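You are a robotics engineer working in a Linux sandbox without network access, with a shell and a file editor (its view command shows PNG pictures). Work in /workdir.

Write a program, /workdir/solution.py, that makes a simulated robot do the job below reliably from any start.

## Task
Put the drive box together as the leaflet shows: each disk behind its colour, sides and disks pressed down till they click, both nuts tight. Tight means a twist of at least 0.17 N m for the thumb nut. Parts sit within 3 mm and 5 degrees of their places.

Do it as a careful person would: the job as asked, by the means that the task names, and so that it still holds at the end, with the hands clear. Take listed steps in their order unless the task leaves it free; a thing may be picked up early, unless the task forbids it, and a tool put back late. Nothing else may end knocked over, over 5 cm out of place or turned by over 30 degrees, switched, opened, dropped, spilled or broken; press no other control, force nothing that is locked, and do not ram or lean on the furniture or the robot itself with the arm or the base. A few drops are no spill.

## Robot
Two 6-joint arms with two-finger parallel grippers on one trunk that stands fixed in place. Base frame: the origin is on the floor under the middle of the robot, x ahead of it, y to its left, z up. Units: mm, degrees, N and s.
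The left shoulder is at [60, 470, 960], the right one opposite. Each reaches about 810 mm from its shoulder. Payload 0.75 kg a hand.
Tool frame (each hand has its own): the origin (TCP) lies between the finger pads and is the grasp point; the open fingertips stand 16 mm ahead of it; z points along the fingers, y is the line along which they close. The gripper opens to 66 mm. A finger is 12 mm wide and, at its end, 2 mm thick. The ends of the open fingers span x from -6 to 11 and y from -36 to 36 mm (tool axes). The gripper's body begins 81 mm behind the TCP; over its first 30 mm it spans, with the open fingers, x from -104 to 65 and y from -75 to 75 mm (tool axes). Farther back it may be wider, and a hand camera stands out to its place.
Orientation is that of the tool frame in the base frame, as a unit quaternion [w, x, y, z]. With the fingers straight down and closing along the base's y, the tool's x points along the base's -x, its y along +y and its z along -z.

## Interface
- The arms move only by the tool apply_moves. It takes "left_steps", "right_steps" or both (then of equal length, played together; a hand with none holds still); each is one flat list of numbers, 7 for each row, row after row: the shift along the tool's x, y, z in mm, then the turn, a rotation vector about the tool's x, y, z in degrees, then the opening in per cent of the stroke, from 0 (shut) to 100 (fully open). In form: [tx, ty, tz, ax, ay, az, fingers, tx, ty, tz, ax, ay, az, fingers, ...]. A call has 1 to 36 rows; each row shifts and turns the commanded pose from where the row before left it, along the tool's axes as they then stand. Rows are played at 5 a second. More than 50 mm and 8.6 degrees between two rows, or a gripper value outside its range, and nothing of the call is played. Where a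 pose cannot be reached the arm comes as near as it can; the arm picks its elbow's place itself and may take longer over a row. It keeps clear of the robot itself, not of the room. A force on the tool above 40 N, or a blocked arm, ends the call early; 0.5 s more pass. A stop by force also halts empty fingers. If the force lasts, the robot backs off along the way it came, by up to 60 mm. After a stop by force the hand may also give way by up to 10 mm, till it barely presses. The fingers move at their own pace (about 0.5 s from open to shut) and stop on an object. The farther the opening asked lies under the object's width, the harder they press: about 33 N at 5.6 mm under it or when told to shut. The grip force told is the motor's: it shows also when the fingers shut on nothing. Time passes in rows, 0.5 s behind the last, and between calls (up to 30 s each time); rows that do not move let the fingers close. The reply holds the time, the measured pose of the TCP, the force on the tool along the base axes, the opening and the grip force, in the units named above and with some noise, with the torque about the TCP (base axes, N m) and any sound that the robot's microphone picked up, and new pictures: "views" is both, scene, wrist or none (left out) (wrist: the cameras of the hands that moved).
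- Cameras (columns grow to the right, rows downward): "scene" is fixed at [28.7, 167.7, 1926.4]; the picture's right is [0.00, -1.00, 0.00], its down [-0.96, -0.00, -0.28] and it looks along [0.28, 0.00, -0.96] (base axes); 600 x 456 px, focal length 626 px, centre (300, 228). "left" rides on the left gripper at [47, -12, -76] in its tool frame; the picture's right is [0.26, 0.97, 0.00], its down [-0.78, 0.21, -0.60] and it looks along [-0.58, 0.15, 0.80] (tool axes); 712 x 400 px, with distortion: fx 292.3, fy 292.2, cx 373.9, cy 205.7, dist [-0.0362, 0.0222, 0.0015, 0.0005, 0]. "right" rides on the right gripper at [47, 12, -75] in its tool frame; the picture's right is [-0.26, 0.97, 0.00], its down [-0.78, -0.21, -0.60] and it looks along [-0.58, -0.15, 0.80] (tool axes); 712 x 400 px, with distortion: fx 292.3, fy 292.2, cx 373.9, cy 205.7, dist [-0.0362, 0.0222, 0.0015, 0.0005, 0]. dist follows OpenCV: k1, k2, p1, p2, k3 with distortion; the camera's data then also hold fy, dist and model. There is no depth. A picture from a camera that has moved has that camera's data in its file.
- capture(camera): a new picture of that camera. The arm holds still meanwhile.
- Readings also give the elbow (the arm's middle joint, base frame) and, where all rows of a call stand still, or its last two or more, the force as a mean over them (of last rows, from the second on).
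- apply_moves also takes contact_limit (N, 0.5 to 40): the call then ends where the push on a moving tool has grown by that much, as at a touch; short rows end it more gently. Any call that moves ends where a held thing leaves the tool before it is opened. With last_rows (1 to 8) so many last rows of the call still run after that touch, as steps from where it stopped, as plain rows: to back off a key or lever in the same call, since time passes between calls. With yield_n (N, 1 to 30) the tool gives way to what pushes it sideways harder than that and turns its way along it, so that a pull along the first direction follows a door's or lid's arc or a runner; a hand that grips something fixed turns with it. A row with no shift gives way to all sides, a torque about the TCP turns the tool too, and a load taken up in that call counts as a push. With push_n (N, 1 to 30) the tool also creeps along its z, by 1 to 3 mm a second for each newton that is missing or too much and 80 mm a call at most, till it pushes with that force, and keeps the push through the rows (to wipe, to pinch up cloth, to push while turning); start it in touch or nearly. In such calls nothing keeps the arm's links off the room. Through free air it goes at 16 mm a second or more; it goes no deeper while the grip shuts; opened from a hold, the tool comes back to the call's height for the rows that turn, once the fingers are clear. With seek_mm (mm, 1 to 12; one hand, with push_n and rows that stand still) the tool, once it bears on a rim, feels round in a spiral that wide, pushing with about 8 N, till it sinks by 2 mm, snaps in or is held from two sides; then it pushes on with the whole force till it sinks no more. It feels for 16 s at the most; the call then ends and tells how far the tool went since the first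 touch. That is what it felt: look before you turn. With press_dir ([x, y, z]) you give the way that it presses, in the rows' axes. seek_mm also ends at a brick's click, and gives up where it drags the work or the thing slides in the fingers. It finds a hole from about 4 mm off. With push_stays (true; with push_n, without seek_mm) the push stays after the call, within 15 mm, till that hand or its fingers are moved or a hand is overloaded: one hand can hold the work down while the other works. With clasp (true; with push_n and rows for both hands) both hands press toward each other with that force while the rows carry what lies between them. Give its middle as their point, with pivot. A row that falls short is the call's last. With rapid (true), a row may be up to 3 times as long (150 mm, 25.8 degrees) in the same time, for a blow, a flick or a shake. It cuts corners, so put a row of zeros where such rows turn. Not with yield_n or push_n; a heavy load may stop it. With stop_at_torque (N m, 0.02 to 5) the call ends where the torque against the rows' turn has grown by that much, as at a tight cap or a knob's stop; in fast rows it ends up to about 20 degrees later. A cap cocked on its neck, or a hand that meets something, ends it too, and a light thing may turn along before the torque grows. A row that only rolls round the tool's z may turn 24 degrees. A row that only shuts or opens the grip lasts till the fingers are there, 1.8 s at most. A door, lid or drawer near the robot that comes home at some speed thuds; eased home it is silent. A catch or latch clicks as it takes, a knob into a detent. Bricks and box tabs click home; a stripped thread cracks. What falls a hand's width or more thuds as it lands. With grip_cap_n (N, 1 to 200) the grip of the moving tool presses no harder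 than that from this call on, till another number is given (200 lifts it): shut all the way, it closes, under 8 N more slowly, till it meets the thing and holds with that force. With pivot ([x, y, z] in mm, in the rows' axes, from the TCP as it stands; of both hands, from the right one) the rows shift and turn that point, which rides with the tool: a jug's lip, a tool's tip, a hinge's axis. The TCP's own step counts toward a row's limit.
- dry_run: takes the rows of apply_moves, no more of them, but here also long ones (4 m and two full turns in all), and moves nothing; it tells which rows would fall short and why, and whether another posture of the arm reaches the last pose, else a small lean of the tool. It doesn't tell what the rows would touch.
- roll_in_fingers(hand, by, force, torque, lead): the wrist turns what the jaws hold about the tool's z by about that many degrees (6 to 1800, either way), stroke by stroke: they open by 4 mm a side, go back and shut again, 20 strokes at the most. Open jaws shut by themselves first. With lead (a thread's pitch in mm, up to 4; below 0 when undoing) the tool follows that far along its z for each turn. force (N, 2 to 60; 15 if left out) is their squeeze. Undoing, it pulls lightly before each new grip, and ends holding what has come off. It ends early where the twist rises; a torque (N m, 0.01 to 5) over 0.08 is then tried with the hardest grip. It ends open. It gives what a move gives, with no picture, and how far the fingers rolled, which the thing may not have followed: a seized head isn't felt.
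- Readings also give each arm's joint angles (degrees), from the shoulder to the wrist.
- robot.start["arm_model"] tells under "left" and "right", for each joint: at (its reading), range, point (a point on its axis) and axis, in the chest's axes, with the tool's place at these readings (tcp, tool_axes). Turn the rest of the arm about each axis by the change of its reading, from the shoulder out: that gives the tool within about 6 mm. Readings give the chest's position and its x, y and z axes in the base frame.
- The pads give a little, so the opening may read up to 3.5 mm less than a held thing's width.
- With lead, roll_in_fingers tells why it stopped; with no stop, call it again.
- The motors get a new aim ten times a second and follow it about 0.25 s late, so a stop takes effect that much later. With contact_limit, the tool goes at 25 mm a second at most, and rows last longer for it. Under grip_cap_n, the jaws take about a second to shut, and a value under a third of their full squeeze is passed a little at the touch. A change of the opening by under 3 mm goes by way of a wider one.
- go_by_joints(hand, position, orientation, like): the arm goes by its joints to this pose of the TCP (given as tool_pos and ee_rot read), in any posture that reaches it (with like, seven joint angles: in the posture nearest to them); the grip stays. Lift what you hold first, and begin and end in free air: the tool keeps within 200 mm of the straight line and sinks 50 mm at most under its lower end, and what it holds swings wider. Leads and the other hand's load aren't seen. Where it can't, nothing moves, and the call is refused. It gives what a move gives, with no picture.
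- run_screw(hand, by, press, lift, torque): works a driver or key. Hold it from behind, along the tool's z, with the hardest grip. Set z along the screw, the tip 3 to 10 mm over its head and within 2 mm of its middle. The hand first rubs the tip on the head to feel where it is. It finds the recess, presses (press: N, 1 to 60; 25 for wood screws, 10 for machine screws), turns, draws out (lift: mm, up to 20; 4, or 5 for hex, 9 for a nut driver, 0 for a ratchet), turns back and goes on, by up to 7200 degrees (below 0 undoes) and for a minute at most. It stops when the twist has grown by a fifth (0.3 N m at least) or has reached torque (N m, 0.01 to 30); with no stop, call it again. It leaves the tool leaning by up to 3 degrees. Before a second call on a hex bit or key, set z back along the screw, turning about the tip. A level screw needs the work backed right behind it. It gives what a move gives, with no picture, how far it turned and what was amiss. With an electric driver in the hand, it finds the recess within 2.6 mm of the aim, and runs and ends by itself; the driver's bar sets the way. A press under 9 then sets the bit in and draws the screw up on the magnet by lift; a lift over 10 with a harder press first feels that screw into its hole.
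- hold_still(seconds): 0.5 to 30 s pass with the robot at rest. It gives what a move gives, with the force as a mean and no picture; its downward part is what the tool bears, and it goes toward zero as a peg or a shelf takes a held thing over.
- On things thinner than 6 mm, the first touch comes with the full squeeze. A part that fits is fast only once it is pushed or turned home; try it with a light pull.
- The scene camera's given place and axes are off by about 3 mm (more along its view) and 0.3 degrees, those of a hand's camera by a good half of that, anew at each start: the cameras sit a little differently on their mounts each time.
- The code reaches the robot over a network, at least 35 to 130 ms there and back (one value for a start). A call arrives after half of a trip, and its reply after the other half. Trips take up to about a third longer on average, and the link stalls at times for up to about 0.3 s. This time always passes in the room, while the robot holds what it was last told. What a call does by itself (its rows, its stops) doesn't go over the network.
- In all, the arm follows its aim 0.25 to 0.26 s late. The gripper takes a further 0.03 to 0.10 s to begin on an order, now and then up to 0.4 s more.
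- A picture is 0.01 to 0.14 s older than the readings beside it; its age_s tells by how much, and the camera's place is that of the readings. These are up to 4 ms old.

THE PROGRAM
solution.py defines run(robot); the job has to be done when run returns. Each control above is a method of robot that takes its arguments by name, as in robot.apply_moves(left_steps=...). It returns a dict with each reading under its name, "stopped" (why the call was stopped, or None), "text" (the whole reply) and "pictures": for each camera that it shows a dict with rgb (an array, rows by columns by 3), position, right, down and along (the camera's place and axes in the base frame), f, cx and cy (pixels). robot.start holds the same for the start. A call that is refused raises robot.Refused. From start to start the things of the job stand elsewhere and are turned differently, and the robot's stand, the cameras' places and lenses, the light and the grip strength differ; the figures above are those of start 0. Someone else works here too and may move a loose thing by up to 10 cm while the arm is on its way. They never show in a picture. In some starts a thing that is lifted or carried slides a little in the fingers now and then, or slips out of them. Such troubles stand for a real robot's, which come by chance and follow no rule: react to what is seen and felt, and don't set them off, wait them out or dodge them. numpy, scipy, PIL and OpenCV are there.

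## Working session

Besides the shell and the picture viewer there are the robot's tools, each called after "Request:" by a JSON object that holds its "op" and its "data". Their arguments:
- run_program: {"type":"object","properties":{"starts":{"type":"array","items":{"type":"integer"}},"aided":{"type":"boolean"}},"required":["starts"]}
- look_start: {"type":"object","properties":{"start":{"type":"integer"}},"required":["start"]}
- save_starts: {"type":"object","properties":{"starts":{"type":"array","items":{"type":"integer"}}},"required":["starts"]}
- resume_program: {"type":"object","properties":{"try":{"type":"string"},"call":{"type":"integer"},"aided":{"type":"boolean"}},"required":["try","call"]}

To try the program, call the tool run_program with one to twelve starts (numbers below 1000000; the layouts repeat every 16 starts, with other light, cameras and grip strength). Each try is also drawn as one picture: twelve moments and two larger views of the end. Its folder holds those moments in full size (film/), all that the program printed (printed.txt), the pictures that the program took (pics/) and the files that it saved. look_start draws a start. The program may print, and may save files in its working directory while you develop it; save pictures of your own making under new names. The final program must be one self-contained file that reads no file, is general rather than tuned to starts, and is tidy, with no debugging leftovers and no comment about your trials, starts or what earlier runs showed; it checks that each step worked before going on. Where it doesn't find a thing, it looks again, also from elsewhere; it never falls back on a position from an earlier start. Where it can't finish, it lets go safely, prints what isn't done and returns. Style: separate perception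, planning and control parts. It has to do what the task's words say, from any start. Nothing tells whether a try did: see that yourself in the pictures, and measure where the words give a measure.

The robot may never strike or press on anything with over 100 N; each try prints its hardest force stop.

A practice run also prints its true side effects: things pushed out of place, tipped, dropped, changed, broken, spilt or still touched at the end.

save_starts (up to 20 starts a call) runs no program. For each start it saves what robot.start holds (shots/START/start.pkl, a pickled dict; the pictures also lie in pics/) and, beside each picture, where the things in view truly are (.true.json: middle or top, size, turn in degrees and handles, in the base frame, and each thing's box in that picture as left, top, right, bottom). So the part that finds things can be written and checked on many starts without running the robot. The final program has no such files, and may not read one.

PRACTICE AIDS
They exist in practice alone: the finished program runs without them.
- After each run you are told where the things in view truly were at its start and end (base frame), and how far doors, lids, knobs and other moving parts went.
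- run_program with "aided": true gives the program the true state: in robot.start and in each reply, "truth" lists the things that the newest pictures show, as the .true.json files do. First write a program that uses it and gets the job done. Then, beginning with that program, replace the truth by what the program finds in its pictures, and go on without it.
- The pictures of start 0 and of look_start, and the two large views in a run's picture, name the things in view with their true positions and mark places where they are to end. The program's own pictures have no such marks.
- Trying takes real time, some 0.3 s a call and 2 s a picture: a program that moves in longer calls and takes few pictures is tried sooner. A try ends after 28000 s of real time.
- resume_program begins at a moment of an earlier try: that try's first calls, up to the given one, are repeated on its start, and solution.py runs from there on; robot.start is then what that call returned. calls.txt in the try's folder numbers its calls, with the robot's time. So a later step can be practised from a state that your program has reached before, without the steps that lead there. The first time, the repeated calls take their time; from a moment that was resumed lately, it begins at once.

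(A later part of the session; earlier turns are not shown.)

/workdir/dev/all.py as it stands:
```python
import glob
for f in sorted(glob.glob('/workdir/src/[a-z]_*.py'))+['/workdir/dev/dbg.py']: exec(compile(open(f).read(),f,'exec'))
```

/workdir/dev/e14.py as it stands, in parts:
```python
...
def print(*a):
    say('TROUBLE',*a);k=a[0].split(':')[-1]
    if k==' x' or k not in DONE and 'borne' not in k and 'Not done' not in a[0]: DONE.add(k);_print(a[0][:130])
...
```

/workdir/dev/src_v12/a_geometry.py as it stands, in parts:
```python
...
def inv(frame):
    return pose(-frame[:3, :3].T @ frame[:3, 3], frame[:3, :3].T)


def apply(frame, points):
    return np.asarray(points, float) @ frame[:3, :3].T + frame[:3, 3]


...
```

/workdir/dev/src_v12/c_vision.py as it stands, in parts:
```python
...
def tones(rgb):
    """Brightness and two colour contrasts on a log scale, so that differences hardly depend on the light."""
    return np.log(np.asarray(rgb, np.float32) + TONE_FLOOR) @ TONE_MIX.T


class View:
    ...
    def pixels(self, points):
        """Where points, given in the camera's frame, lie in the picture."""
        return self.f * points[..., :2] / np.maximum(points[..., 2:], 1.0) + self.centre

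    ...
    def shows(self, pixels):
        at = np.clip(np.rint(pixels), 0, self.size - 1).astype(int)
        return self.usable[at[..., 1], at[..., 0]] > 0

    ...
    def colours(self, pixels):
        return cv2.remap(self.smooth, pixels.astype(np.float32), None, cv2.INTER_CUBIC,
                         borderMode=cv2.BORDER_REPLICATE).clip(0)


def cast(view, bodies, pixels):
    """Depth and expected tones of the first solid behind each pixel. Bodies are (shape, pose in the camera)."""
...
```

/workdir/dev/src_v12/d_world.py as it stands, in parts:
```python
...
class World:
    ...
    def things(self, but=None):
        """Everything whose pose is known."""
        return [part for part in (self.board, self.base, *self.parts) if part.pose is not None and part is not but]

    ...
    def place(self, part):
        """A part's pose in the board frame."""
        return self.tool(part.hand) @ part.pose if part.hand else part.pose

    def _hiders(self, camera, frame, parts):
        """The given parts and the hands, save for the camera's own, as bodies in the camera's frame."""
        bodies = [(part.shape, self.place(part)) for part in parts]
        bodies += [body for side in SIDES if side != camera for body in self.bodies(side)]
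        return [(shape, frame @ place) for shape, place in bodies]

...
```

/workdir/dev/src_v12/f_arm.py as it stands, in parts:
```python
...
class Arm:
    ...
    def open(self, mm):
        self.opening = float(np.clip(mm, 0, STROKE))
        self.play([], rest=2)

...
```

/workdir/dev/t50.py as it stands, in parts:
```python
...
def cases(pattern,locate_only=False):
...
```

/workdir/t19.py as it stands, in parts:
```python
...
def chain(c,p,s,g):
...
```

```bash
cd /workdir; cat src/b_kit.py; cat src/h_job.py
```

```text
# =====================================================================================================
# The kit. The board frame has its origin on the job board, under the middle of the box's base
# =====================================================================================================

PAINT = {  # colours of faces that look up, and of the others
    'table': ((200, 200, 190), (200, 200, 190)), 'board': ((70, 110, 155), (90, 70, 50)),
    'base': ((90, 92, 98), (30, 40, 52)), 'black': ((22, 22, 24), (12, 12, 13)),
    'steel': ((200, 200, 200), (80, 100, 115)), 'holder': ((170, 170, 165), (100, 102, 102)),
    'circuit': ((55, 105, 65), (25, 55, 35)), 'cream': ((225, 220, 185), (110, 110, 85)),
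    'grey': ((130, 135, 145), (72, 78, 88)), 'white': ((220, 220, 215), (130, 130, 125)),
    'aluminium': ((170, 175, 178), (120, 130, 138)), 'red': ((200, 70, 70), (130, 30, 30)),
    'yellow': ((240, 210, 60), (170, 140, 20)), 'green': ((70, 165, 85), (30, 105, 45)),
    'blue': ((65, 110, 210), (25, 60, 135)), 'purple': ((140, 100, 190), (60, 35, 100)),
    'teal': ((70, 180, 175), (20, 110, 110)), 'fan': ((55, 55, 58), (22, 22, 23)),
    'mesh': ((45, 45, 45), (40, 40, 42)), 'lid': ((80, 82, 88), (35, 37, 40)),
    'handle': ((35, 35, 37), (18, 18, 19)), 'nut': ((190, 190, 188), np.full(3, np.nan)),
    'finger': ((20, 20, 20), (20, 20, 20)), 'shiny': (np.full(3, np.nan), np.full(3, np.nan))}

TABLE_Z = -12.0
USUAL_BOARD_HEIGHT = 752.0
BOARD_XS, BOARD_HALF_Y = (-173.8, 143.8), 339.0
BASE_TOP, RAIL_TOP, RAIL_X = 14.0, 22.0, 37.1
POST_Y, POST_TOP = 100.0, 124.5
PANEL_HEIGHT, DISK_HEIGHT, CARD_HEIGHT, LID_THICKNESS = 110.0, 106.0, 100.0, 3.0
LID_TOP = POST_TOP + LID_THICKNESS
NUT_RADIUS, NUT_COLLAR, NUT_HEIGHT = 12.0, 5.0, 16.0
NUT_LEAN = 34  # its tilt when it rests on its collar and its rim
CARD_RACK = 16
THREAD_PITCH = 0.8
DISK_COLOURS = ('red', 'yellow', 'green', 'blue')
BAYS = (54.0, 28.0, 2.0, -24.0)
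DISK_RACKS = (-160.0, -202.0, -244.0, -286.0)
SWATCH_Z = 92.0
RIBS = ((90, 81.5), (74.5, 59.3), (48.7, 33.3), (22.7, 7.3), (-3.3, -18.7), (-29.3, -46.5), (-49.5, -68), (-84, -90))


def trough(x, y, outer, inner, zs, paint):
    """Four walls round a slot; `outer` and `inner` are half widths along x and y."""
    if outer[0] > outer[1]:
        return [wall for s in (-1, 1) for wall in (
            block(around(x, outer[0]), (y + s * inner[1], y + s * outer[1]), zs, paint),
            block((x + s * inner[0], x + s * outer[0]), around(y, inner[1]), zs, paint))]
    return [wall for s in (-1, 1) for wall in (
        block((x + s * inner[0], x + s * outer[0]), around(y, outer[1]), zs, paint),
        block(around(x, inner[0]), (y + s * inner[1], y + s * outer[1]), zs, paint))]


GROUND = [block(1000, 1500, (-40, TABLE_Z), 'table', traced=False),
          block(BOARD_XS, BOARD_HALF_Y, (TABLE_Z, 0), 'board')]
WORKPLACE = Shape([prism(((-260, TABLE_Z), (160, TABLE_Z), (240, 200), (-260, 200)), 500, 'table')])


def ground_height(place):
    x, y, _ = place[:3, 3]
    return 0 if BOARD_XS[0] < x < BOARD_XS[1] and abs(y) < BOARD_HALF_Y else TABLE_Z


def grounded(shape, place):
    """This pose, raised or lowered till the shape just touches the ground."""
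    return shift(z=ground_height(place) - apply(place, shape.corners)[:, 2].min()) @ place


def board_shape():
    racks = [(80, y, 7.85, 21.75) for y in DISK_RACKS]
    racks += [(-40, y, half, CARD_RACK) for y, half in ((-166, 4.1), (-226, 6.1), (-286, 10.6))]
    solids = [wall for x, y, half, height in racks
              for wall in trough(x, y, (38.1, half), (35.6, half - 2.5), (0, height), 'holder')]
    solids += [wall for y in (153.15, 202.15) for wall in trough(-5, y, (93.6, 6.8), (91.1, 4.3), (0, 31.9), 'holder')]
    solids += [block(around(-120, 22), around(y, 5), (0, 8), 'holder') for y in (-30, 30)]
    solids += [drum(x, y, 2, (0, height), 'steel', 4, traced=False)
               for x, y, height in ((-140, -45, 12), (-100, 45, 12), (-130, -175, 7), (-130, -245, 7))]
    return Shape(GROUND + solids)


def base_shape():
    solids = [block(51.15, 111.4, (0, BASE_TOP), 'base')]
    for s in (-1, 1):
        solids += trough(s * RAIL_X, 0, (4.9, 93.4), (1.8, 91.4), (BASE_TOP, 21.8), 'black')
        solids += [drum(0, s * POST_Y, 4, (BASE_TOP, POST_TOP), 'steel'),
                   drum(0, s * POST_Y, 2.4, (POST_TOP, 136.5), 'steel')]
    return Shape(solids)


def backplane_shape():
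    solids = [block(28, 58, (0, 2), 'circuit'), block((-7, 19), (-55, -45), (2, 7.8), 'cream')]
    for y in BAYS:
        solids += trough(-4, y - 8, (22.9, 4), (21.3, 2.2), (2, 8.3), 'black')
    return Shape(solids)


def panel_shape(inward, paint, swatches=()):
    section = ((-1.5, 0), (1.5, 0), (1.5, 106.5), (-0.1, PANEL_HEIGHT - 0.2), (-1.5, PANEL_HEIGHT - 0.2))
    solids = [prism([(inward * x, z) for x, z in section], 90, paint)]
    for left, right in RIBS:
        profile = ((left, 10), (right, 10), (left, 106.5), (right, 106.5), (left - 1.66, 110), (right + 1.66, 110))
        solids.append(Solid([(inward * x, y, z) for x in (1.4, 5.65) for y, z in profile], paint))
    solids += [block((-1.6, 0), around(y, 8), around(SWATCH_Z, 8), colour) for y, colour in zip(BAYS, swatches)]
    return Shape(solids)


def disk_shape(colour):
    return Shape([block(35, 4.8, (6, 92.1), 'aluminium'), block(35, 4.85, (92.1, DISK_HEIGHT), colour)])


def controller_shape():
    plugs = [block((s * 7.7, s * 24), (-9.1, -1), (87.3, CARD_HEIGHT), 'shiny') for s in (-1, 1)]
    return Shape([block(35, 1, (0, CARD_HEIGHT), 'purple'), *plugs])


def filter_shape():
    return Shape([block(34.85, 3.1, (0, CARD_HEIGHT), 'teal'), block(28, 3.15, (7.5, 92.3), 'mesh')])


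def fan_shape():
    return Shape([block(34.85, 7.5, (0, CARD_HEIGHT), 'fan')])


def lid_shape():
    holes = [drum(0, y, 3, (1, LID_THICKNESS + 0.05), 'shiny') for y in (-POST_Y, POST_Y)]
    return Shape([block(41.8, 110, (0, LID_THICKNESS), 'lid'), block(7.5, 39, (LID_THICKNESS, 20.4), 'handle'), *holes])


def nut_shape():
    return Shape([drum(0, 0, NUT_RADIUS, (NUT_COLLAR, NUT_HEIGHT), 'nut', sides=24),
                  drum(0, 0, 4.7, (0, NUT_COLLAR), 'shiny'),
                  drum(0, 0, 2.8, (6, NUT_HEIGHT + 0.05), 'black', sides=16)])


class Part:
    """A thing of the job. `rack` is its pose at the start (None if it lies about loose), `seat` its pose in the
    box, and `rim` the height over its seat at which it first meets the box."""

    def __init__(self, kind, name, shape, rack, seat=None, rim=0):
        self.kind, self.name, self.shape, self.rack, self.seat, self.rim = kind, name, shape, rack, seat, rim
        self.latches, self.slotted = kind in ('panel', 'disk'), kind in ('disk', 'card')
        self.plain_back = kind in ('backplane', 'panel') or name == 'controller'
        self.pose, self.doubt, self.hand = rack, spread(0.5, 0.5), None
        self.landmark, self.fallen, self.last_seen = rack is not None, False, rack
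        self.odd_tries = []  # the tool's poses at which it has been gripped after a fall

    def put(self, place, doubt, hand=None):
        """The pose is in the board frame or, while a hand holds the part, in that tool's frame."""
        self.pose, self.doubt, self.hand, self.landmark = place, doubt, hand, False
        if place is not None and not hand:
            self.last_seen = place

    @property
    def in_box(self):
        loose = self.pose is None or self.seat is None or self.hand
        return not loose and gap(self.pose, self.seat)[0] < 25

    @property
    def askew(self):
        middle = pose(self.shape.middle)
        mm, degrees = gap(self.pose @ middle, self.seat @ middle)
        return mm > 2.5 or degrees > 3

    @property
    def top(self):
        """The point at which it can be pressed down."""
        tops = {'panel': (self.shape.middle[0], 15, PANEL_HEIGHT), 'backplane': (0, 7, 2)}
        return np.array(tops.get(self.kind, (0, 0, self.shape.high[2])))


def kit_list():
    """The parts in the leaflet's order. The disks get their colours and seats once these have been seen."""
    across = turn(z=90)
    return [
        Part('backplane', 'backplane', backplane_shape(), shift(-120, 0, 8.3), shift(0, 8, BASE_TOP), 5),
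        Part('panel', 'rear panel', panel_shape(-1, 'grey'), shift(-5, 155.05) @ across, shift(RAIL_X, 0, BASE_TOP), 8),
        Part('panel', 'front panel', panel_shape(1, 'white', ['shiny'] * 4), shift(-5, 199.95) @ across,
             shift(-RAIL_X, 0, BASE_TOP), 8),
        *[Part('disk', 'disk', disk_shape('shiny'), shift(80, rack), disk_seat(bay), 101)
          for rack, bay in zip(DISK_RACKS, BAYS)],
        Part('card', 'controller', controller_shape(), shift(-40, -165.7) @ turn(x=3), shift(0, -48, RAIL_TOP), 102),
        Part('card', 'filter', filter_shape(), shift(-40, -226), shift(0, 78, RAIL_TOP), 102),
        Part('card', 'fan', fan_shape(), shift(-40, -286), shift(0, -76, RAIL_TOP), 102),
        Part('lid', 'lid', lid_shape(), None, shift(0, 0, POST_TOP), 13),
        *[Part('nut', name, nut_shape(), None, shift(0, y, LID_TOP), 10)
          for name, y in (('left nut', POST_Y), ('right nut', -POST_Y))]]


def disk_seat(bay):
    return shift(0, bay, BASE_TOP + 2.8)


# =====================================================================================================
# The robot: kinematics of an arm and the shape of a hand
# =====================================================================================================

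SIDES = ('left', 'right')
OTHER = {'left': 'right', 'right': 'left'}
SHOULDER = {'left': np.array([60, 470, 960.0]), 'right': np.array([60, -470, 960.0])}
JOINT_SIGNS = {'left': np.array([-1, 1, 1, -1, 1, -1]), 'right': np.ones(6)}
CAMERA_MOUNT = {'left': from_step([47.4, -12.2, -76.45, -31.2, -23.97, 72.41]),
                'right': from_step([47.4, 12.2, -76.45, -25.7, -33.33, 100.8])}
UPPER_ARM, FOREARM, HAND_LENGTH = np.array([59.55, 0, 300]), 300.0, 199.7
FLANGE = rot(y=90)
STROKE = 66.0


def aimed(place, yaw=0.0, pitch=0.0, roll=0.0):
    """Tool pose with the fingers down, then swung ahead by `pitch` and turned left by `yaw`."""
    return pose(place, rot(z=yaw) @ rot(y=180 - pitch) @ rot(z=roll))


def arm_chain(joints):
    """A point on each joint's axis, the axes, and the tool's pose, all as seen from the shoulder."""
    upper = rot(z=joints[0]) @ rot(y=joints[1])
    fore = upper @ rot(y=joints[2] - 90) @ rot(x=joints[3])
    hand = fore @ rot(y=joints[4]) @ rot(x=joints[5]) @ FLANGE
    elbow = upper @ UPPER_ARM
    wrist = elbow + FOREARM * fore[:, 0]
    points = np.array([np.zeros(3), np.zeros(3), elbow, wrist, wrist, wrist])
    axes = np.array([(0, 0, 1), upper[:, 1], upper[:, 1], fore[:, 0], fore[:, 1], hand[:, 2]])
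    return points, axes, pose(wrist + HAND_LENGTH * hand[:, 2], hand)


def arm_joints(tool):
    """Joint angles for a tool pose that is given from the shoulder. Beyond its reach the arm is straight."""
    wrist = tool[:3, 3] - HAND_LENGTH * tool[:3, 2]
    far, upper = np.linalg.norm(wrist), np.linalg.norm(UPPER_ARM)
    at_shoulder, at_wrist = np.degrees(np.arccos(np.clip(
        [(upper ** 2 + far ** 2 - FOREARM ** 2) / (2 * upper * far),
         (FOREARM ** 2 + far ** 2 - upper ** 2) / (2 * FOREARM * far)], -1, 1)))
    waist, rise = np.degrees([np.arctan2(wrist[1], wrist[0]), np.arcsin(wrist[2] / far)])
    shoulder = 90 - rise - at_shoulder - np.degrees(np.arctan2(UPPER_ARM[0], UPPER_ARM[2]))
    elbow = 90 - rise + at_wrist - shoulder
    rest = (rot(z=waist) @ rot(y=shoulder + elbow - 90)).T @ tool[:3, :3] @ FLANGE.T
    hand = np.arctan2(rest[1, 0], -rest[2, 0]), np.arccos(np.clip(rest[0, 0], -1, 1)), np.arctan2(*rest[0, 1:])
    return np.r_[waist, shoulder, elbow, np.degrees(hand)]


def arm_levers(joints, point=(0, 0, 0)):
    """Shift (mm) and turn (degrees) of a point in the tool's frame for a degree of each joint, along the base axes."""
    points, axes, tool = arm_chain(joints)
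    return np.vstack([np.radians(np.cross(axes, apply(tool, point) - points)).T, axes.T])


def gravity_torques(joints):
    points, axes, tool = arm_chain(joints)
    centres = np.array([0.65 * points[2], points[2] + 180 * axes[3], apply(tool, (-12, 0, 90 - HAND_LENGTH))])
    weights = np.outer([0.8, 0.7, 0.8], (0, 0, -9.81e-3))
    first_link = (0, 0, 1, 2, 2, 2)
    return np.array([np.cross(centres[k:] - point, weights[k:]).sum(0) @ axis
                     for point, axis, k in zip(points, axes, first_link)])


def finger_shape(outward):
    """A finger, with the inner face of its tip at y = 0."""
    tip = [(x, y, 16) for x in (-1.5, 8.3) for y in (-0.16, 2.0)]
    waist = [(15.7, 17.5, -20), (15.0, 3.3, -20), (-14.2, 3.35, -20), (-9.0, 17.5, -20)]
    root = [(28.5, 5.5, -48), (28.5, 28, -48), (20.5, 5.5, -62), (20.5, 35, -62), (-28, 6, -56), (-28, 30, -56),
            (-24, 6, -76), (-24, 38, -76)]
    mirror = np.array([1, outward, 1])
    return Shape([Solid(np.array(tip + waist) * mirror, 'finger'),
                  Solid(np.array(waist + root) * mirror, 'finger', traced=False)])


FINGERS = {outward: finger_shape(outward) for outward in (-1, 1)}
HAND = Shape([block((-27, 23), 75, (-103, -77), 'finger'), block((-33, 30), 32, (-222, -100), 'finger'),
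              prism(((22, -85), (22, -92), (53, -95), (66, -83), (54, -70), (44, -70)), 26, 'finger'),
              prism(((-30, -114), (-30, -134), (-73, -138), (-113, -119), (-103, -96)), 23, 'finger')])
DECK = Shape([block((0, 170), 350, (740, 870), 'finger')])  # the top of the trunk, in the base frame
FOREARM_SHAPE = Shape([block((0, FOREARM), 32, 28, 'finger')])


def fingers_at(width):
    """Both fingers as (shape, pose in the tool's frame)."""
    return [(shape, shift(y=outward * width / 2)) for outward, shape in FINGERS.items()]


def arm_bodies(joints, width):
    """Forearm, hand and fingers as (shape, pose from the shoulder)."""
    points, axes, tool = arm_chain(joints)
    forearm = pose(points[2], np.c_[axes[3], axes[4], np.cross(axes[3], axes[4])])
    return [(FOREARM_SHAPE, forearm), (HAND, tool)] + [(shape, tool @ place) for shape, place in fingers_at(width)]


# =====================================================================================================
# The job
# =====================================================================================================

TRIES = 8


def install_with_retries(fitter, part):
    for attempt in range(TRIES):
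        try:
            if attempt:
                fitter.get_clear()
                if not part.hand:
                    part.fallen = part.fallen or attempt >= TRIES // 2
                    fitter.find(part)
            fitter.install(part)
            return
        except Trouble as trouble:
            print(f'{part.name}, try {attempt + 1}: {trouble}')
    raise Trouble(f'the {part.name} could not be put in')


def assemble(fitter, done):
    world = fitter.world
    fitter.get_ready()
    fitter.read_colours(world.read_disks, (80, np.mean(DISK_RACKS), DISK_HEIGHT), ((0, 10), (30, 25), (-20, 0)))
    front = world.of_kind('panel')[1]
    while len(done) < len(world.parts):
        part = world.parts[len(done)]
        install_with_retries(fitter, part)
        done.append(part)
        if part is front:
            fitter.read_colours(world.read_swatches, apply(front.seat, (0, np.mean(BAYS), SWATCH_Z)),
                                ((25, 45), (0, 55), (45, 30)))


def stand_down(fitter):
    """Sets down what is still held, and takes both hands away from the work."""
    for part in fitter.world.parts:
        if part.hand:
            fitter.set_down(part)
    fitter.park()


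def run(robot):
    fitter, done = Fitter(robot), []
    steps = [stand_down]
    try:
        assemble(fitter, done)
        print('The drive box is put together.')
    except (Trouble, robot.Refused) as trouble:
        print(f'Stopped: {trouble}.')
        print('Not done:', ', '.join(part.name for part in fitter.world.parts if part not in done))
        steps.insert(0, Fitter.get_clear)
    for step in steps:
        try:
            step(fitter)
        except (Trouble, robot.Refused) as trouble:
            print(f'While taking the hands away: {trouble}.')
```

```bash
cd /workdir; cat src/c_vision.py; cat dev/t50.py; cat dev/mk.sh dev/final.sh; cat dev/e14.py
```

```text
# =====================================================================================================
# Perception, part 1: fitting the outlines of known shapes to a picture
# =====================================================================================================

TONE_MIX = np.array([[0.30, 0.45, 0.25], [0.7, -0.7, 0.0], [0.35, 0.35, -0.7]], np.float32)
TONE_FLOOR = 25
GAMMA = 1.6


def tones(rgb):
    """Brightness and two colour contrasts on a log scale, so that differences hardly depend on the light."""
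    return np.log(np.asarray(rgb, np.float32) + TONE_FLOOR) @ TONE_MIX.T


class View:
    """A picture without distortion, and the pose that its camera is read to have."""
    _maps = {}

    def __init__(self, picture):
        self.read = pose(picture['position'], Rotation.from_matrix(
            np.c_[picture['right'], picture['down'], picture['along']]).as_matrix())
        self.f = float(picture['f'])
        self.centre = np.array([picture['cx'], picture['cy']], float) - 0.5
        self.rgb = np.ascontiguousarray(picture['rgb'], np.uint8)
        self.size = np.array(self.rgb.shape[1::-1])
        usable = np.full(self.rgb.shape[:2], 255, np.uint8)
        if picture.get('dist') is not None:
            maps = self._undistortion(float(picture.get('fy', self.f)), tuple(picture['dist']))
            self.rgb = cv2.remap(self.rgb, *maps, cv2.INTER_CUBIC, borderMode=cv2.BORDER_REPLICATE)
            usable = cv2.remap(usable, *maps, cv2.INTER_NEAREST)
        self.usable = cv2.erode(usable, np.ones((7, 7), np.uint8), borderValue=0)
        self.smooth = cv2.GaussianBlur(self.rgb.astype(np.float32), (0, 0), 0.5)

    def _undistortion(self, fy, dist):
        key = (self.f, fy, dist, *self.centre, *self.size)
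        if key not in self._maps:
            cx, cy = self.centre
            real, ideal = (np.array([[self.f, 0, cx], [0, f, cy], [0, 0, 1]]) for f in (fy, self.f))
            self._maps[key] = cv2.initUndistortRectifyMap(real, np.array(dist), None, ideal,
                                                          tuple(map(int, self.size)), cv2.CV_32FC1)
        return self._maps[key]

    def pixels(self, points):
        """Where points, given in the camera's frame, lie in the picture."""
        return self.f * points[..., :2] / np.maximum(points[..., 2:], 1.0) + self.centre

    def rays(self, pixels):
        flat = (np.asarray(pixels, float) - self.centre) / self.f
        return np.concatenate([flat, np.ones_like(flat[..., :1])], axis=-1)

    def shows(self, pixels):
        at = np.clip(np.rint(pixels), 0, self.size - 1).astype(int)
        return self.usable[at[..., 1], at[..., 0]] > 0

    def blank(self, bodies):
        """Rules out the pixels that these bodies, given as (shape, pose in the camera), cover."""
        for shape, frame in bodies:
            for solid in shape.solids:
                rim = cv2.convexHull(np.rint(self.pixels(apply(frame, solid.corners))).astype(np.int32))
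                cv2.fillConvexPoly(self.usable, rim, 0)
                cv2.polylines(self.usable, [rim], True, 0, 7)

    def colours(self, pixels):
        return cv2.remap(self.smooth, pixels.astype(np.float32), None, cv2.INTER_CUBIC,
                         borderMode=cv2.BORDER_REPLICATE).clip(0)


def cast(view, bodies, pixels):
    """Depth and expected tones of the first solid behind each pixel. Bodies are (shape, pose in the camera)."""
    rays = view.rays(pixels)
    depth = np.full(len(rays), np.inf)
    colour = np.full((len(rays), 3), np.nan)
    for shape, frame in bodies:
        eye, up = inv(frame)[:3, 3], view.read[2, :3] @ frame[:3, :3]
        local = rays @ frame[:3, :3]
        for solid in shape.solids:
            corners = apply(frame, solid.corners)
            if corners[:, 2].max() < 1:
                continue
            near = np.arange(len(rays))
            if corners[:, 2].min() > 1:
                flat = corners[:, :2] / corners[:, 2:]
                (x0, y0), (x1, y1) = flat.min(0), flat.max(0)
                near = near[(rays[:, 0] > x0) & (rays[:, 0] < x1) & (rays[:, 1] > y0) & (rays[:, 1] < y1)]
            if not len(near):
                continue
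            slope = local[near] @ solid.planes[:, :3].T + 1e-12
            reach = -(solid.planes[:, :3] @ eye + solid.planes[:, 3] + 0.02) / slope
            entries = np.where(slope < 0, reach, -np.inf)
            entry = entries.max(1)
            hit = (entry < np.where(slope > 0, reach, np.inf).min(1)) & (entry > 0) & (entry < depth[near])
            depth[near[hit]] = entry[hit]
            upward = solid.planes[entries[hit].argmax(1), :3] @ up > 0.6
            colour[near[hit]] = np.where(upward[:, None], *PAINT[solid.paint])
    return depth, tones(colour)


class Outline:
    """Points on the visible edges of some bodies, in the camera's frame, and the contrast expected there."""

    def __init__(self, view, bodies, hiders=(), spacing=4.0):
        found = [self._facing(view, shape, frame, spacing) for shape, frame in bodies]
        points, normals, _ = (np.concatenate(column) for column in zip(*found))
        body = np.repeat(np.arange(len(bodies)), [len(each[0]) for each in found])
        edge = np.concatenate([shape.edge[each[2]] for (shape, _), each in zip(bodies, found)])
        pixels = view.pixels(points)
        depth, colour = cast(view, [*bodies, *hiders], np.vstack([pixels + k * normals for k in (0, -1.3, 1.3)]))
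        count = len(points)
        contrast = colour[2 * count:] - colour[count:2 * count]
        with np.errstate(invalid='ignore'):
            drop = depth[2 * count:] - depth[count:2 * count]
        shadowed = (np.abs(drop) > 3.5) & (np.abs(drop) < 25) & (np.abs(contrast[:, 0]) < 0.05)
        contrast[shadowed, 0] = -0.3 * np.sign(drop[shadowed])
        keep = (depth[:count] > points[:, 2] - 0.8) & ~(np.linalg.norm(contrast, axis=1) < 0.05)
        self.points, self.normals, self.contrast = points[keep], normals[keep], np.nan_to_num(contrast[keep])
        _, line, lengths = np.unique((edge * len(bodies) + body)[keep], return_inverse=True, return_counts=True)
        self.weight = 1 / np.sqrt(1 + lengths[line] / 6)

    @staticmethod
    def _facing(view, shape, frame, spacing):
        facing = np.einsum('ikj,ij->ik', shape.faces, inv(frame)[:3, 3] - shape.points) > 0
        points = apply(frame, shape.points)
        pixels = view.pixels(points)
        index = np.flatnonzero(np.where(shape.rounded, facing[:, 0] != facing[:, 1], facing.any(1))
                               & (points[:, 2] > 20) & view.shows(pixels))
        run = view.pixels(points[index] + shape.runs[index] @ frame[:3, :3].T) - pixels[index]
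        length = np.linalg.norm(run, axis=1)
        keep = np.diff(np.floor(np.cumsum(length) / spacing), prepend=0) > 0
        normals = run[keep, ::-1] * (1, -1) / length[keep, None]
        return points[index[keep]], normals, index[keep]

    def strengths(self, view, offsets):
        """How well the picture matches each point's edge at these offsets along its normal."""
        line = view.pixels(self.points)[:, None] + offsets[:, None] * self.normals[:, None]
        along = self.normals[:, None, ::-1] * (1, -1)
        profile = sum(view.colours(line + k * along) for k in (-1.4, 0, 1.4)) / 3
        change = np.gradient(profile ** GAMMA, axis=1)
        slope = np.gradient(tones(profile), offsets[1] - offsets[0], axis=1)
        size = np.linalg.norm(slope, axis=2)
        expected = np.linalg.norm(self.contrast, axis=1)
        likeness = np.einsum('ikj,ij->ik', slope, self.contrast) / (size * expected[:, None] + 1e-9)
        trust = np.clip(expected / 0.45, 0, 0.95)[:, None]
        likeness = (1 - trust + trust * np.clip(likeness + 0.15, 0, 1) ** 2) * view.shows(line)
        return np.linalg.norm(change, axis=2), size, likeness

    def matches(self, view, reach):
        """The three best edges on each point's normal: their offsets and their worth, from 0 to 1."""
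        offsets = np.arange(-reach - 1, reach + 1.1, 0.5)
        change, size, likeness = self.strengths(view, offsets)
        left, middle, right = change[:, :-2], change[:, 1:-1], change[:, 2:]
        worth = ((middle > left) & (middle >= right)) * (likeness * size ** 2 / (size ** 2 + 0.05 ** 2))[:, 1:-1]
        place = offsets[1:-1] + 0.25 * (right - left) / np.maximum(2 * middle - left - right, 1e-6)
        best = np.argsort(-worth, axis=1)[:, :3]
        return np.clip(np.take_along_axis(place, best, 1), -50, 50), np.take_along_axis(worth, best, 1)

    def motion(self, view, frame):
        """Pixels (n x 2 x 6) that the points move by for each unit of a step of `frame`."""
        x, y, z = self.points.T
        zero = np.zeros_like(z)
        lens = view.f * np.array([[1 / z, zero, -x / z ** 2], [zero, 1 / z, -y / z ** 2]]).transpose(2, 0, 1)
        by_shift = lens @ frame[:3, :3]
        by_turn = np.radians(np.cross(apply(inv(frame), self.points)[:, None], by_shift))
        return np.concatenate([by_shift, by_turn], axis=2)


class Fit:
    """The pose, in a camera's frame, at which a rigid group of shapes matches the picture best."""
    NOISE = 0.9

    def __init__(self, view, group, frame, covariance, hiders=()):
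        """`group` lists (shape, pose in the group); `frame` and `covariance` tell where it is expected."""
        self.view, self.group, self.hiders = view, group, hiders
        self.expected, self.covariance = frame, covariance
        self.frame, self.information = frame, np.zeros((6, 6))
        self.count, self.score = 0, 0.0
        outline = self._outline(frame)
        if len(outline.points) < 12:
            return
        motion = np.einsum('ij,ijk->ik', outline.normals, outline.motion(view, frame))
        doubt = np.sqrt(np.percentile(np.einsum('ij,jk,ik->i', motion, covariance, motion), 80))
        if doubt > 1.5:
            self.frame = self._search(outline, doubt)
            outline = self._outline(self.frame)
        self._refine(outline, 5, (2.0, 1.5, 1.1, 0.9))
        self._refine(self._outline(self.frame), 3, (0.9, 0.7, 0.6, 0.6))

    def _outline(self, frame):
        return Outline(self.view, [(shape, frame @ place) for shape, place in self.group], self.hiders)

    def _search(self, outline, doubt):
        """Random search from coarse to fine for the step that lays most points on a fitting edge."""
        rng = np.random.default_rng(0)
        root = np.linalg.cholesky(self.covariance + 1e-9 * np.eye(6))
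        crowd = rng.normal(size=(2500, 6)) * 1.3
        anchor = np.zeros(6)
        blur = max(doubt / 3, 1.2)
        for stage in itertools.count():
            if stage % 3 == 0:
                frame = self.expected @ from_step(root @ anchor)
                outline = self._outline(frame) if stage else outline
                if len(outline.points) < 12:
                    return self.expected
                some = slice(None, None, 1 + len(outline.points) // 600)
                reach = int(min(3 * doubt + 4, 90))
                _, size, likeness = outline.strengths(self.view, np.arange(-reach, reach + 1.0))
                worth = (likeness * size ** 2 / (size ** 2 + 0.1 ** 2) * outline.weight[:, None])[some]
                worth = (worth / outline.weight[some].sum()).astype(np.float32)
                motion = np.einsum('ij,ijk->ik', outline.normals, outline.motion(self.view, frame))[some] @ root
            soft = cv2.dilate(worth, np.ones((1, 2 * int(blur / 2) + 1), np.uint8))
            soft = cv2.GaussianBlur(soft, (2 * int(3 * blur) + 1, 1), 0.6 * blur)
            soft[:, [0, -1]] = 0.5 * soft.mean(1, keepdims=True)
            columns = np.clip(np.rint((crowd - anchor) @ motion.T) + reach, 0, 2 * reach).astype(np.int32)
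            scores = soft[np.arange(len(soft)), columns].sum(1) - 0.002 * (crowd ** 2).sum(1)
            best = crowd[np.argsort(-scores)[:40]]
            if blur < 0.9:
                return self.expected @ from_step(root @ best[0])
            if stage % 3 == 2:
                anchor = best[0]
            blur *= 0.75
            scatter = np.linalg.cholesky(np.linalg.inv(motion.T @ motion / len(motion) / blur ** 2 * 2 + 4 * np.eye(6)))
            crowd = np.vstack([best, np.repeat(best, 25, axis=0) + rng.normal(size=(1000, 6)) @ scatter.T])

    def _refine(self, outline, reach, widths):
        self.count, self.score = len(outline.points), 0.0
        self.outline = outline #DBG
        if self.count < 12:
            return
        places, worth = outline.matches(self.view, reach)
        motion = np.einsum('ij,ijk->ik', outline.normals, outline.motion(self.view, self.frame))
        prior = np.linalg.inv(self.covariance)
        home = to_step(inv(self.frame) @ self.expected)
        step = np.zeros(6)
        for width in np.repeat(widths, 3):
            miss = places - (motion @ step)[:, None]
            belief = worth * np.exp(-0.5 * (miss / width) ** 2)
            belief /= belief.sum(1, keepdims=True) + 0.15
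            weight = outline.weight / self.NOISE ** 2
            self.information = motion.T @ (motion * (weight * belief.sum(1))[:, None])
            pull = motion.T @ (weight * (belief * places).sum(1))
            step = np.linalg.solve(self.information + prior, pull + prior @ home)
        self.frame = self.frame @ from_step(step)
        self.pull = pull - self.information @ step
        found = ((np.abs(miss) < 1.0) & (worth > 0.2)).any(1)
        self.found = found #DBG
        self.score = float(np.average(found, weights=outline.weight))
exec(open('/workdir/dev/lc.py').read())
def cases(pattern,locate_only=False):
    for f in sorted(glob.glob(f'/workdir/runs/{pattern}/trace.txt')):
        run=f.split('/')[-2];T=open(f).read();L=load(run);C=[(int(c.split('_')[-1][:-4]),c) for c in cps(run)]
        for m in re.finditer(r'\[(\d+)\] CHECKPOINT LOCATE (\w+ disk) (\[\[.*\]\])',T):
            n=re.compile(r'\[(\d+)\] measure %s \w \d+ ([\d.]+) \d+ step \[.*?\] off \[(.*?)\]'%m[2]).search(T,m.end())
            if not n or int(n[1])>int(m[1])+8 or f'CHECKPOINT {m[2]} in' not in T: continue
            w,p,G,tr=case(run,int(m[1]));p.put(p.seat@from_step([float(x) for x in n[3].split()]),spread(1,1))
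            yield f'{run[-3:]}/{m[1]}',w,p,[g[0] for g in G]
        if locate_only: continue
        for n in re.finditer(r'\[(\d+)\] measure (\w+ disk) (\w) (\d+) ([\d.]+) \d+ step \[.*?\] off \[(.*?)\]',T):
            i=int(n[4]);st={};[st.update(l) for l in L[:i+1]]
            hand=[s for s in SIDES if 5<st[s+'_width']<11]
            if not hand or hand[0][0]==n[3] or i%3: continue
            w,_=world_at([c for k,c in C if k<=i][-1]);w2,_=world_at(C[-1][1]);p=[p for p in w.parts if p.name==n[2]][0];seat=[q for q in w2.parts if q.name==n[2]][0].seat
            readings(w,L,i);p.put(inv(w.tool(hand[0]))@seat@from_step([float(x) for x in n[6].split()]),spread(2,1),hand[0]);s=sight_at(w,L,i);w.measure(p,s)
            yield f'{run[-3:]}h{i}',w,p,[s]
if __name__=='__main__':
  ims=[]
  for name,w,p,S in itertools.chain(cases('042_start61[67]',True),cases('037_start60[12]',True),cases('051_start720'),cases('051_start745')):
    for s in S:
        F=s.frame@w.place(p);eye=inv(F)[:3,3]-p.shape.middle;c=eye[1]/np.linalg.norm(eye)
        X,Z=np.meshgrid(np.arange(-40,40,.75),np.arange(110,-2,-.75))
        px=s.view.pixels(apply(F,np.stack([X,0*X+np.sign(c)*4.8,Z],-1))).astype(np.float32)
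        im=((cv2.remap(np.asarray(s.view.rgb,np.uint8),px,None,cv2.INTER_LINEAR)[...,::-1]/255.)**.7*255).astype(np.uint8).copy();cv2.putText(im,f'{c:.2f}',(2,12),0,.45,(0,255,255),1);ims.append((c,im))
  ims=[im for c,im in sorted(ims,key=lambda e:e[0])];print(len(ims));ims+=[0*ims[0]]*(-len(ims)%12)
  cv2.imwrite('/workdir/pics/a.png',np.vstack([np.hstack(ims[k:k+12]) for k in range(0,len(ims),12)]))
cd /workdir; cat src/[a-z]_*.py dev/rec.py dev/$1.py > solution.py; python3 -m py_compile solution.py
cd /workdir; cat src/[a-z]_*.py | grep -v '#DBG' > solution.py; python3 -m py_compile solution.py; awk 'length>120' solution.py; wc solution.py

_take=Fitter.take;RNG=[None];DONE=set();_print=print
ODDS={'card':.45,'nut':.1,'disk':.45,'panel':.15,'backplane':.1,'lid':.1}
def print(*a):
    say('TROUBLE',*a);k=a[0].split(':')[-1]
    if k==' x' or k not in DONE and 'borne' not in k and 'Not done' not in a[0]: DONE.add(k);_print(a[0][:130])
def take(c,p,side,grip):
    say('TAKE',p.name,side,type(grip).__name__,grip.pitch,round(grip.cost),round(grip.width,1));_take(c,p,side,grip);rng=RNG[0]
    if p.name not in DONE and not DONE.add(p.name) and rng.random()<ODDS[p.kind]:
        a=c.arms[p.hand];more=rng.choice([-5,0,5]) if p.latches else 5 if p.kind=='nut' else rng.choice([0,5,10,25])
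        a.swing(raised(a.joints,more)+rng.normal(size=6)*(.25,0,0,1,1,1))
        a.opening=a.width+12;a.swing(raised(a.joints,40),rest=2);raise Trouble('x')
Fitter.take=take
_shove=Fitter.shove
def shove(c,p): say('SHOVE',p.name);_shove(c,p)
Fitter.shove=shove
_ho=Fitter.hand_over
def ho(c,p): say('HANDOVER',p.name,p.hand);_ho(c,p)
Fitter.hand_over=ho
_loc=World.locate
def loc(w,p,groups,*a):
    checkpoint(FIT[0],f'LOCATE {p.name} {[[s.view.call for s in g] for g in groups]}');World.measure=_meas;n=len(FITS)
    r=_loc(w,p,groups,*a);World.measure=_m;del FITS[n:]
    say('LOCATED',[(round(float(s),2),apply(P,p.shape.middle).round().tolist(),round(tilt(P))) for s,P,_ in sorted(w.rated,key=lambda r:-r[0])[:3]]);return r
World.locate=loc
_run=run;_iwr=install_with_retries;FIT=[None]
def install_with_retries(c,p):
    FIT[0]=c
    try: _iwr(c,p);checkpoint(c,p.name+' in')
    except Trouble as e:
        raise
def run(robot):
    LOG.append(dict(robot.start));RNG[0]=np.random.default_rng(int(abs(robot.start['pictures']['scene']['position'][0])*10))
    try: _run(robot)
    except Exception: traceback.print_exc()
    finally: finish()
```

```bash
cd /workdir; cat dev/lc.py; cat > dev/t51.py <<'EOF'
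import sys
__name__='x'
exec(open('/workdir/dev/t50.py').read())
def face(w,p,s):
    frame=s.frame@w.place(p);eye=inv(frame)[:3,3]-p.shape.middle;c=eye[1]/np.linalg.norm(eye)
    hiders=w._hiders(s.camera,s.frame,w.things(but=p))
    out=[]
    for zs in (np.arange(20,43,4),np.arange(58,81,4)):
        pts=apply(frame,[(x,np.sign(c)*4.8,z) for x in range(-22,23,4) for z in zs]);px=s.view.pixels(pts)
        free=s.view.shows(px)&(cast(s.view,hiders,px)[0]>pts[:,2])
        t=tones(s.view.colours(px[None])[0])[free]
        out.append((free.mean(),np.median(t,0) if len(t) else np.full(3,np.nan)))
    return c,out
R=[]
for name,w,p,S in itertools.chain(cases('042_start61[67]',True),cases('037_start60[12]',True),cases('051_start720'),cases('051_start745')):
    for s in S:
        c,((f0,t0),(f1,t1))=face(w,p,s)
        R.append((c,name,f0,f1,t0,t1))
for c,name,f0,f1,t0,t1 in sorted(R,key=lambda r:r[0]):
    print(f'{c:5.2f} {name:10s} {f0:.2f} {f1:.2f}',t0.round(2),t1.round(2),(t0-t1).round(2))
EOF
time python3 dev/t51.py
```

```text
exec(open('/workdir/dev/all.py').read())
import re
def case(run,i):
    L=load(run);w,_=world_at(f'{folder(run)}/cp_{i}.pkl')
    m=re.search(r'\[%d\] CHECKPOINT LOCATE (.*?) (\[\[.*\]\])'%i,open(folder(run)+'/trace.txt').read())
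    p=[p for p in w.parts if p.name==m[1]][0];G=[[sight_at(w,L,k) for k in g] for g in eval(m[2].replace(' ',','))]
    B=next(np.array((*t['centre'][:2],752)) for t in L[0]['truth'] if t['name']=='drive box base');key=m[1].split()[-1 if 'nut' in m[1] else 0]
    tr=[dict(t,centre=np.array(t['centre'])-B) for l in L[i-25:i+1] for t in l.get('truth',[]) if key in t['name'] and 'job' not in t['name'] and 'shirt' not in t['name'] and t['centre'][2]<880]
    return w,p,G,tr
def crop(s,c,r=62,n=300,sets=()):
    P=apply(s.frame,c);u,v=s.view.pixels(P[None])[0];h=r*292/P[2];sc=n/2/h
    im=overlay(s.view,sets,sc,flip=False);return cv2.getRectSubPix(im,(n,n),(float(u*sc),float(v*sc)))[::-1,::-1]
-0.66 720h258    1.00 1.00 [ 4.27 -0.13  0.06] [ 4.93 -0.01  0.04] [-0.66 -0.13  0.02]
-0.65 720h180    1.00 1.00 [ 4.25 -0.13  0.06] [ 4.92 -0.01  0.04] [-0.67 -0.13  0.02]
-0.64 720h261    1.00 1.00 [ 4.18 -0.13  0.06] [ 4.93 -0.01  0.04] [-0.75 -0.12  0.02]
-0.63 720h183    1.00 1.00 [ 4.18 -0.14  0.06] [ 4.96 -0.01  0.04] [-0.77 -0.13  0.02]
-0.60 745h309    1.00 1.00 [ 4.1  -0.09  0.05] [ 4.81 -0.01  0.04] [-0.7  -0.09  0.01]
-0.60 745h294    1.00 1.00 [ 4.11 -0.09  0.05] [ 4.81 -0.01  0.03] [-0.71 -0.08  0.02]
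-0.60 617/188    0.00 0.00 [nan nan nan] [nan nan nan] [nan nan nan]
-0.58 745h312    1.00 1.00 [ 4.   -0.13  0.05] [ 4.74 -0.01  0.03] [-0.73 -0.12  0.02]
-0.57 745h297    1.00 1.00 [ 3.98 -0.15  0.05] [ 4.69 -0.01  0.03] [-0.71 -0.14  0.02]
-0.22 616/219    0.11 0.11 [ 4.43 -0.19 -0.13] [4.96 0.01 0.06] [-0.53 -0.21 -0.19]
-0.03 720h213    1.00 0.97 [ 4.82 -0.15  0.06] [ 4.75 -0.19  0.07] [ 0.07  0.04 -0.01]
-0.03 745h240    1.00 0.97 [ 4.85 -0.14  0.08] [ 4.82 -0.15  0.09] [ 0.03  0.01 -0.01]
-0.01 616/219    0.00 0.00 [nan nan nan] [nan nan nan] [nan nan nan]
 0.22 617/188    1.00 1.00 [5.28 0.01 0.05] [5.3  0.   0.04] [-0.02  0.    0.01]
 0.42 617/188    1.00 0.62 [5.17 0.01 0.04] [5.28 0.   0.04] [-0.11  0.    0.  ]
 0.66 616/219    1.00 1.00 [5.4  0.01 0.04] [5.3  0.01 0.06] [ 0.1  -0.   -0.02]
 0.72 617/188    1.00 1.00 [ 5.16 -0.01  0.03] [ 5.25 -0.01  0.03] [-0.09  0.   -0.  ]
 0.98 616/219    0.60 0.89 [5.42 0.01 0.05] [5.28 0.01 0.06] [ 0.14 -0.   -0.01]
real	0m10.867s
user	0m12.021s
sys	0m0.546s
```

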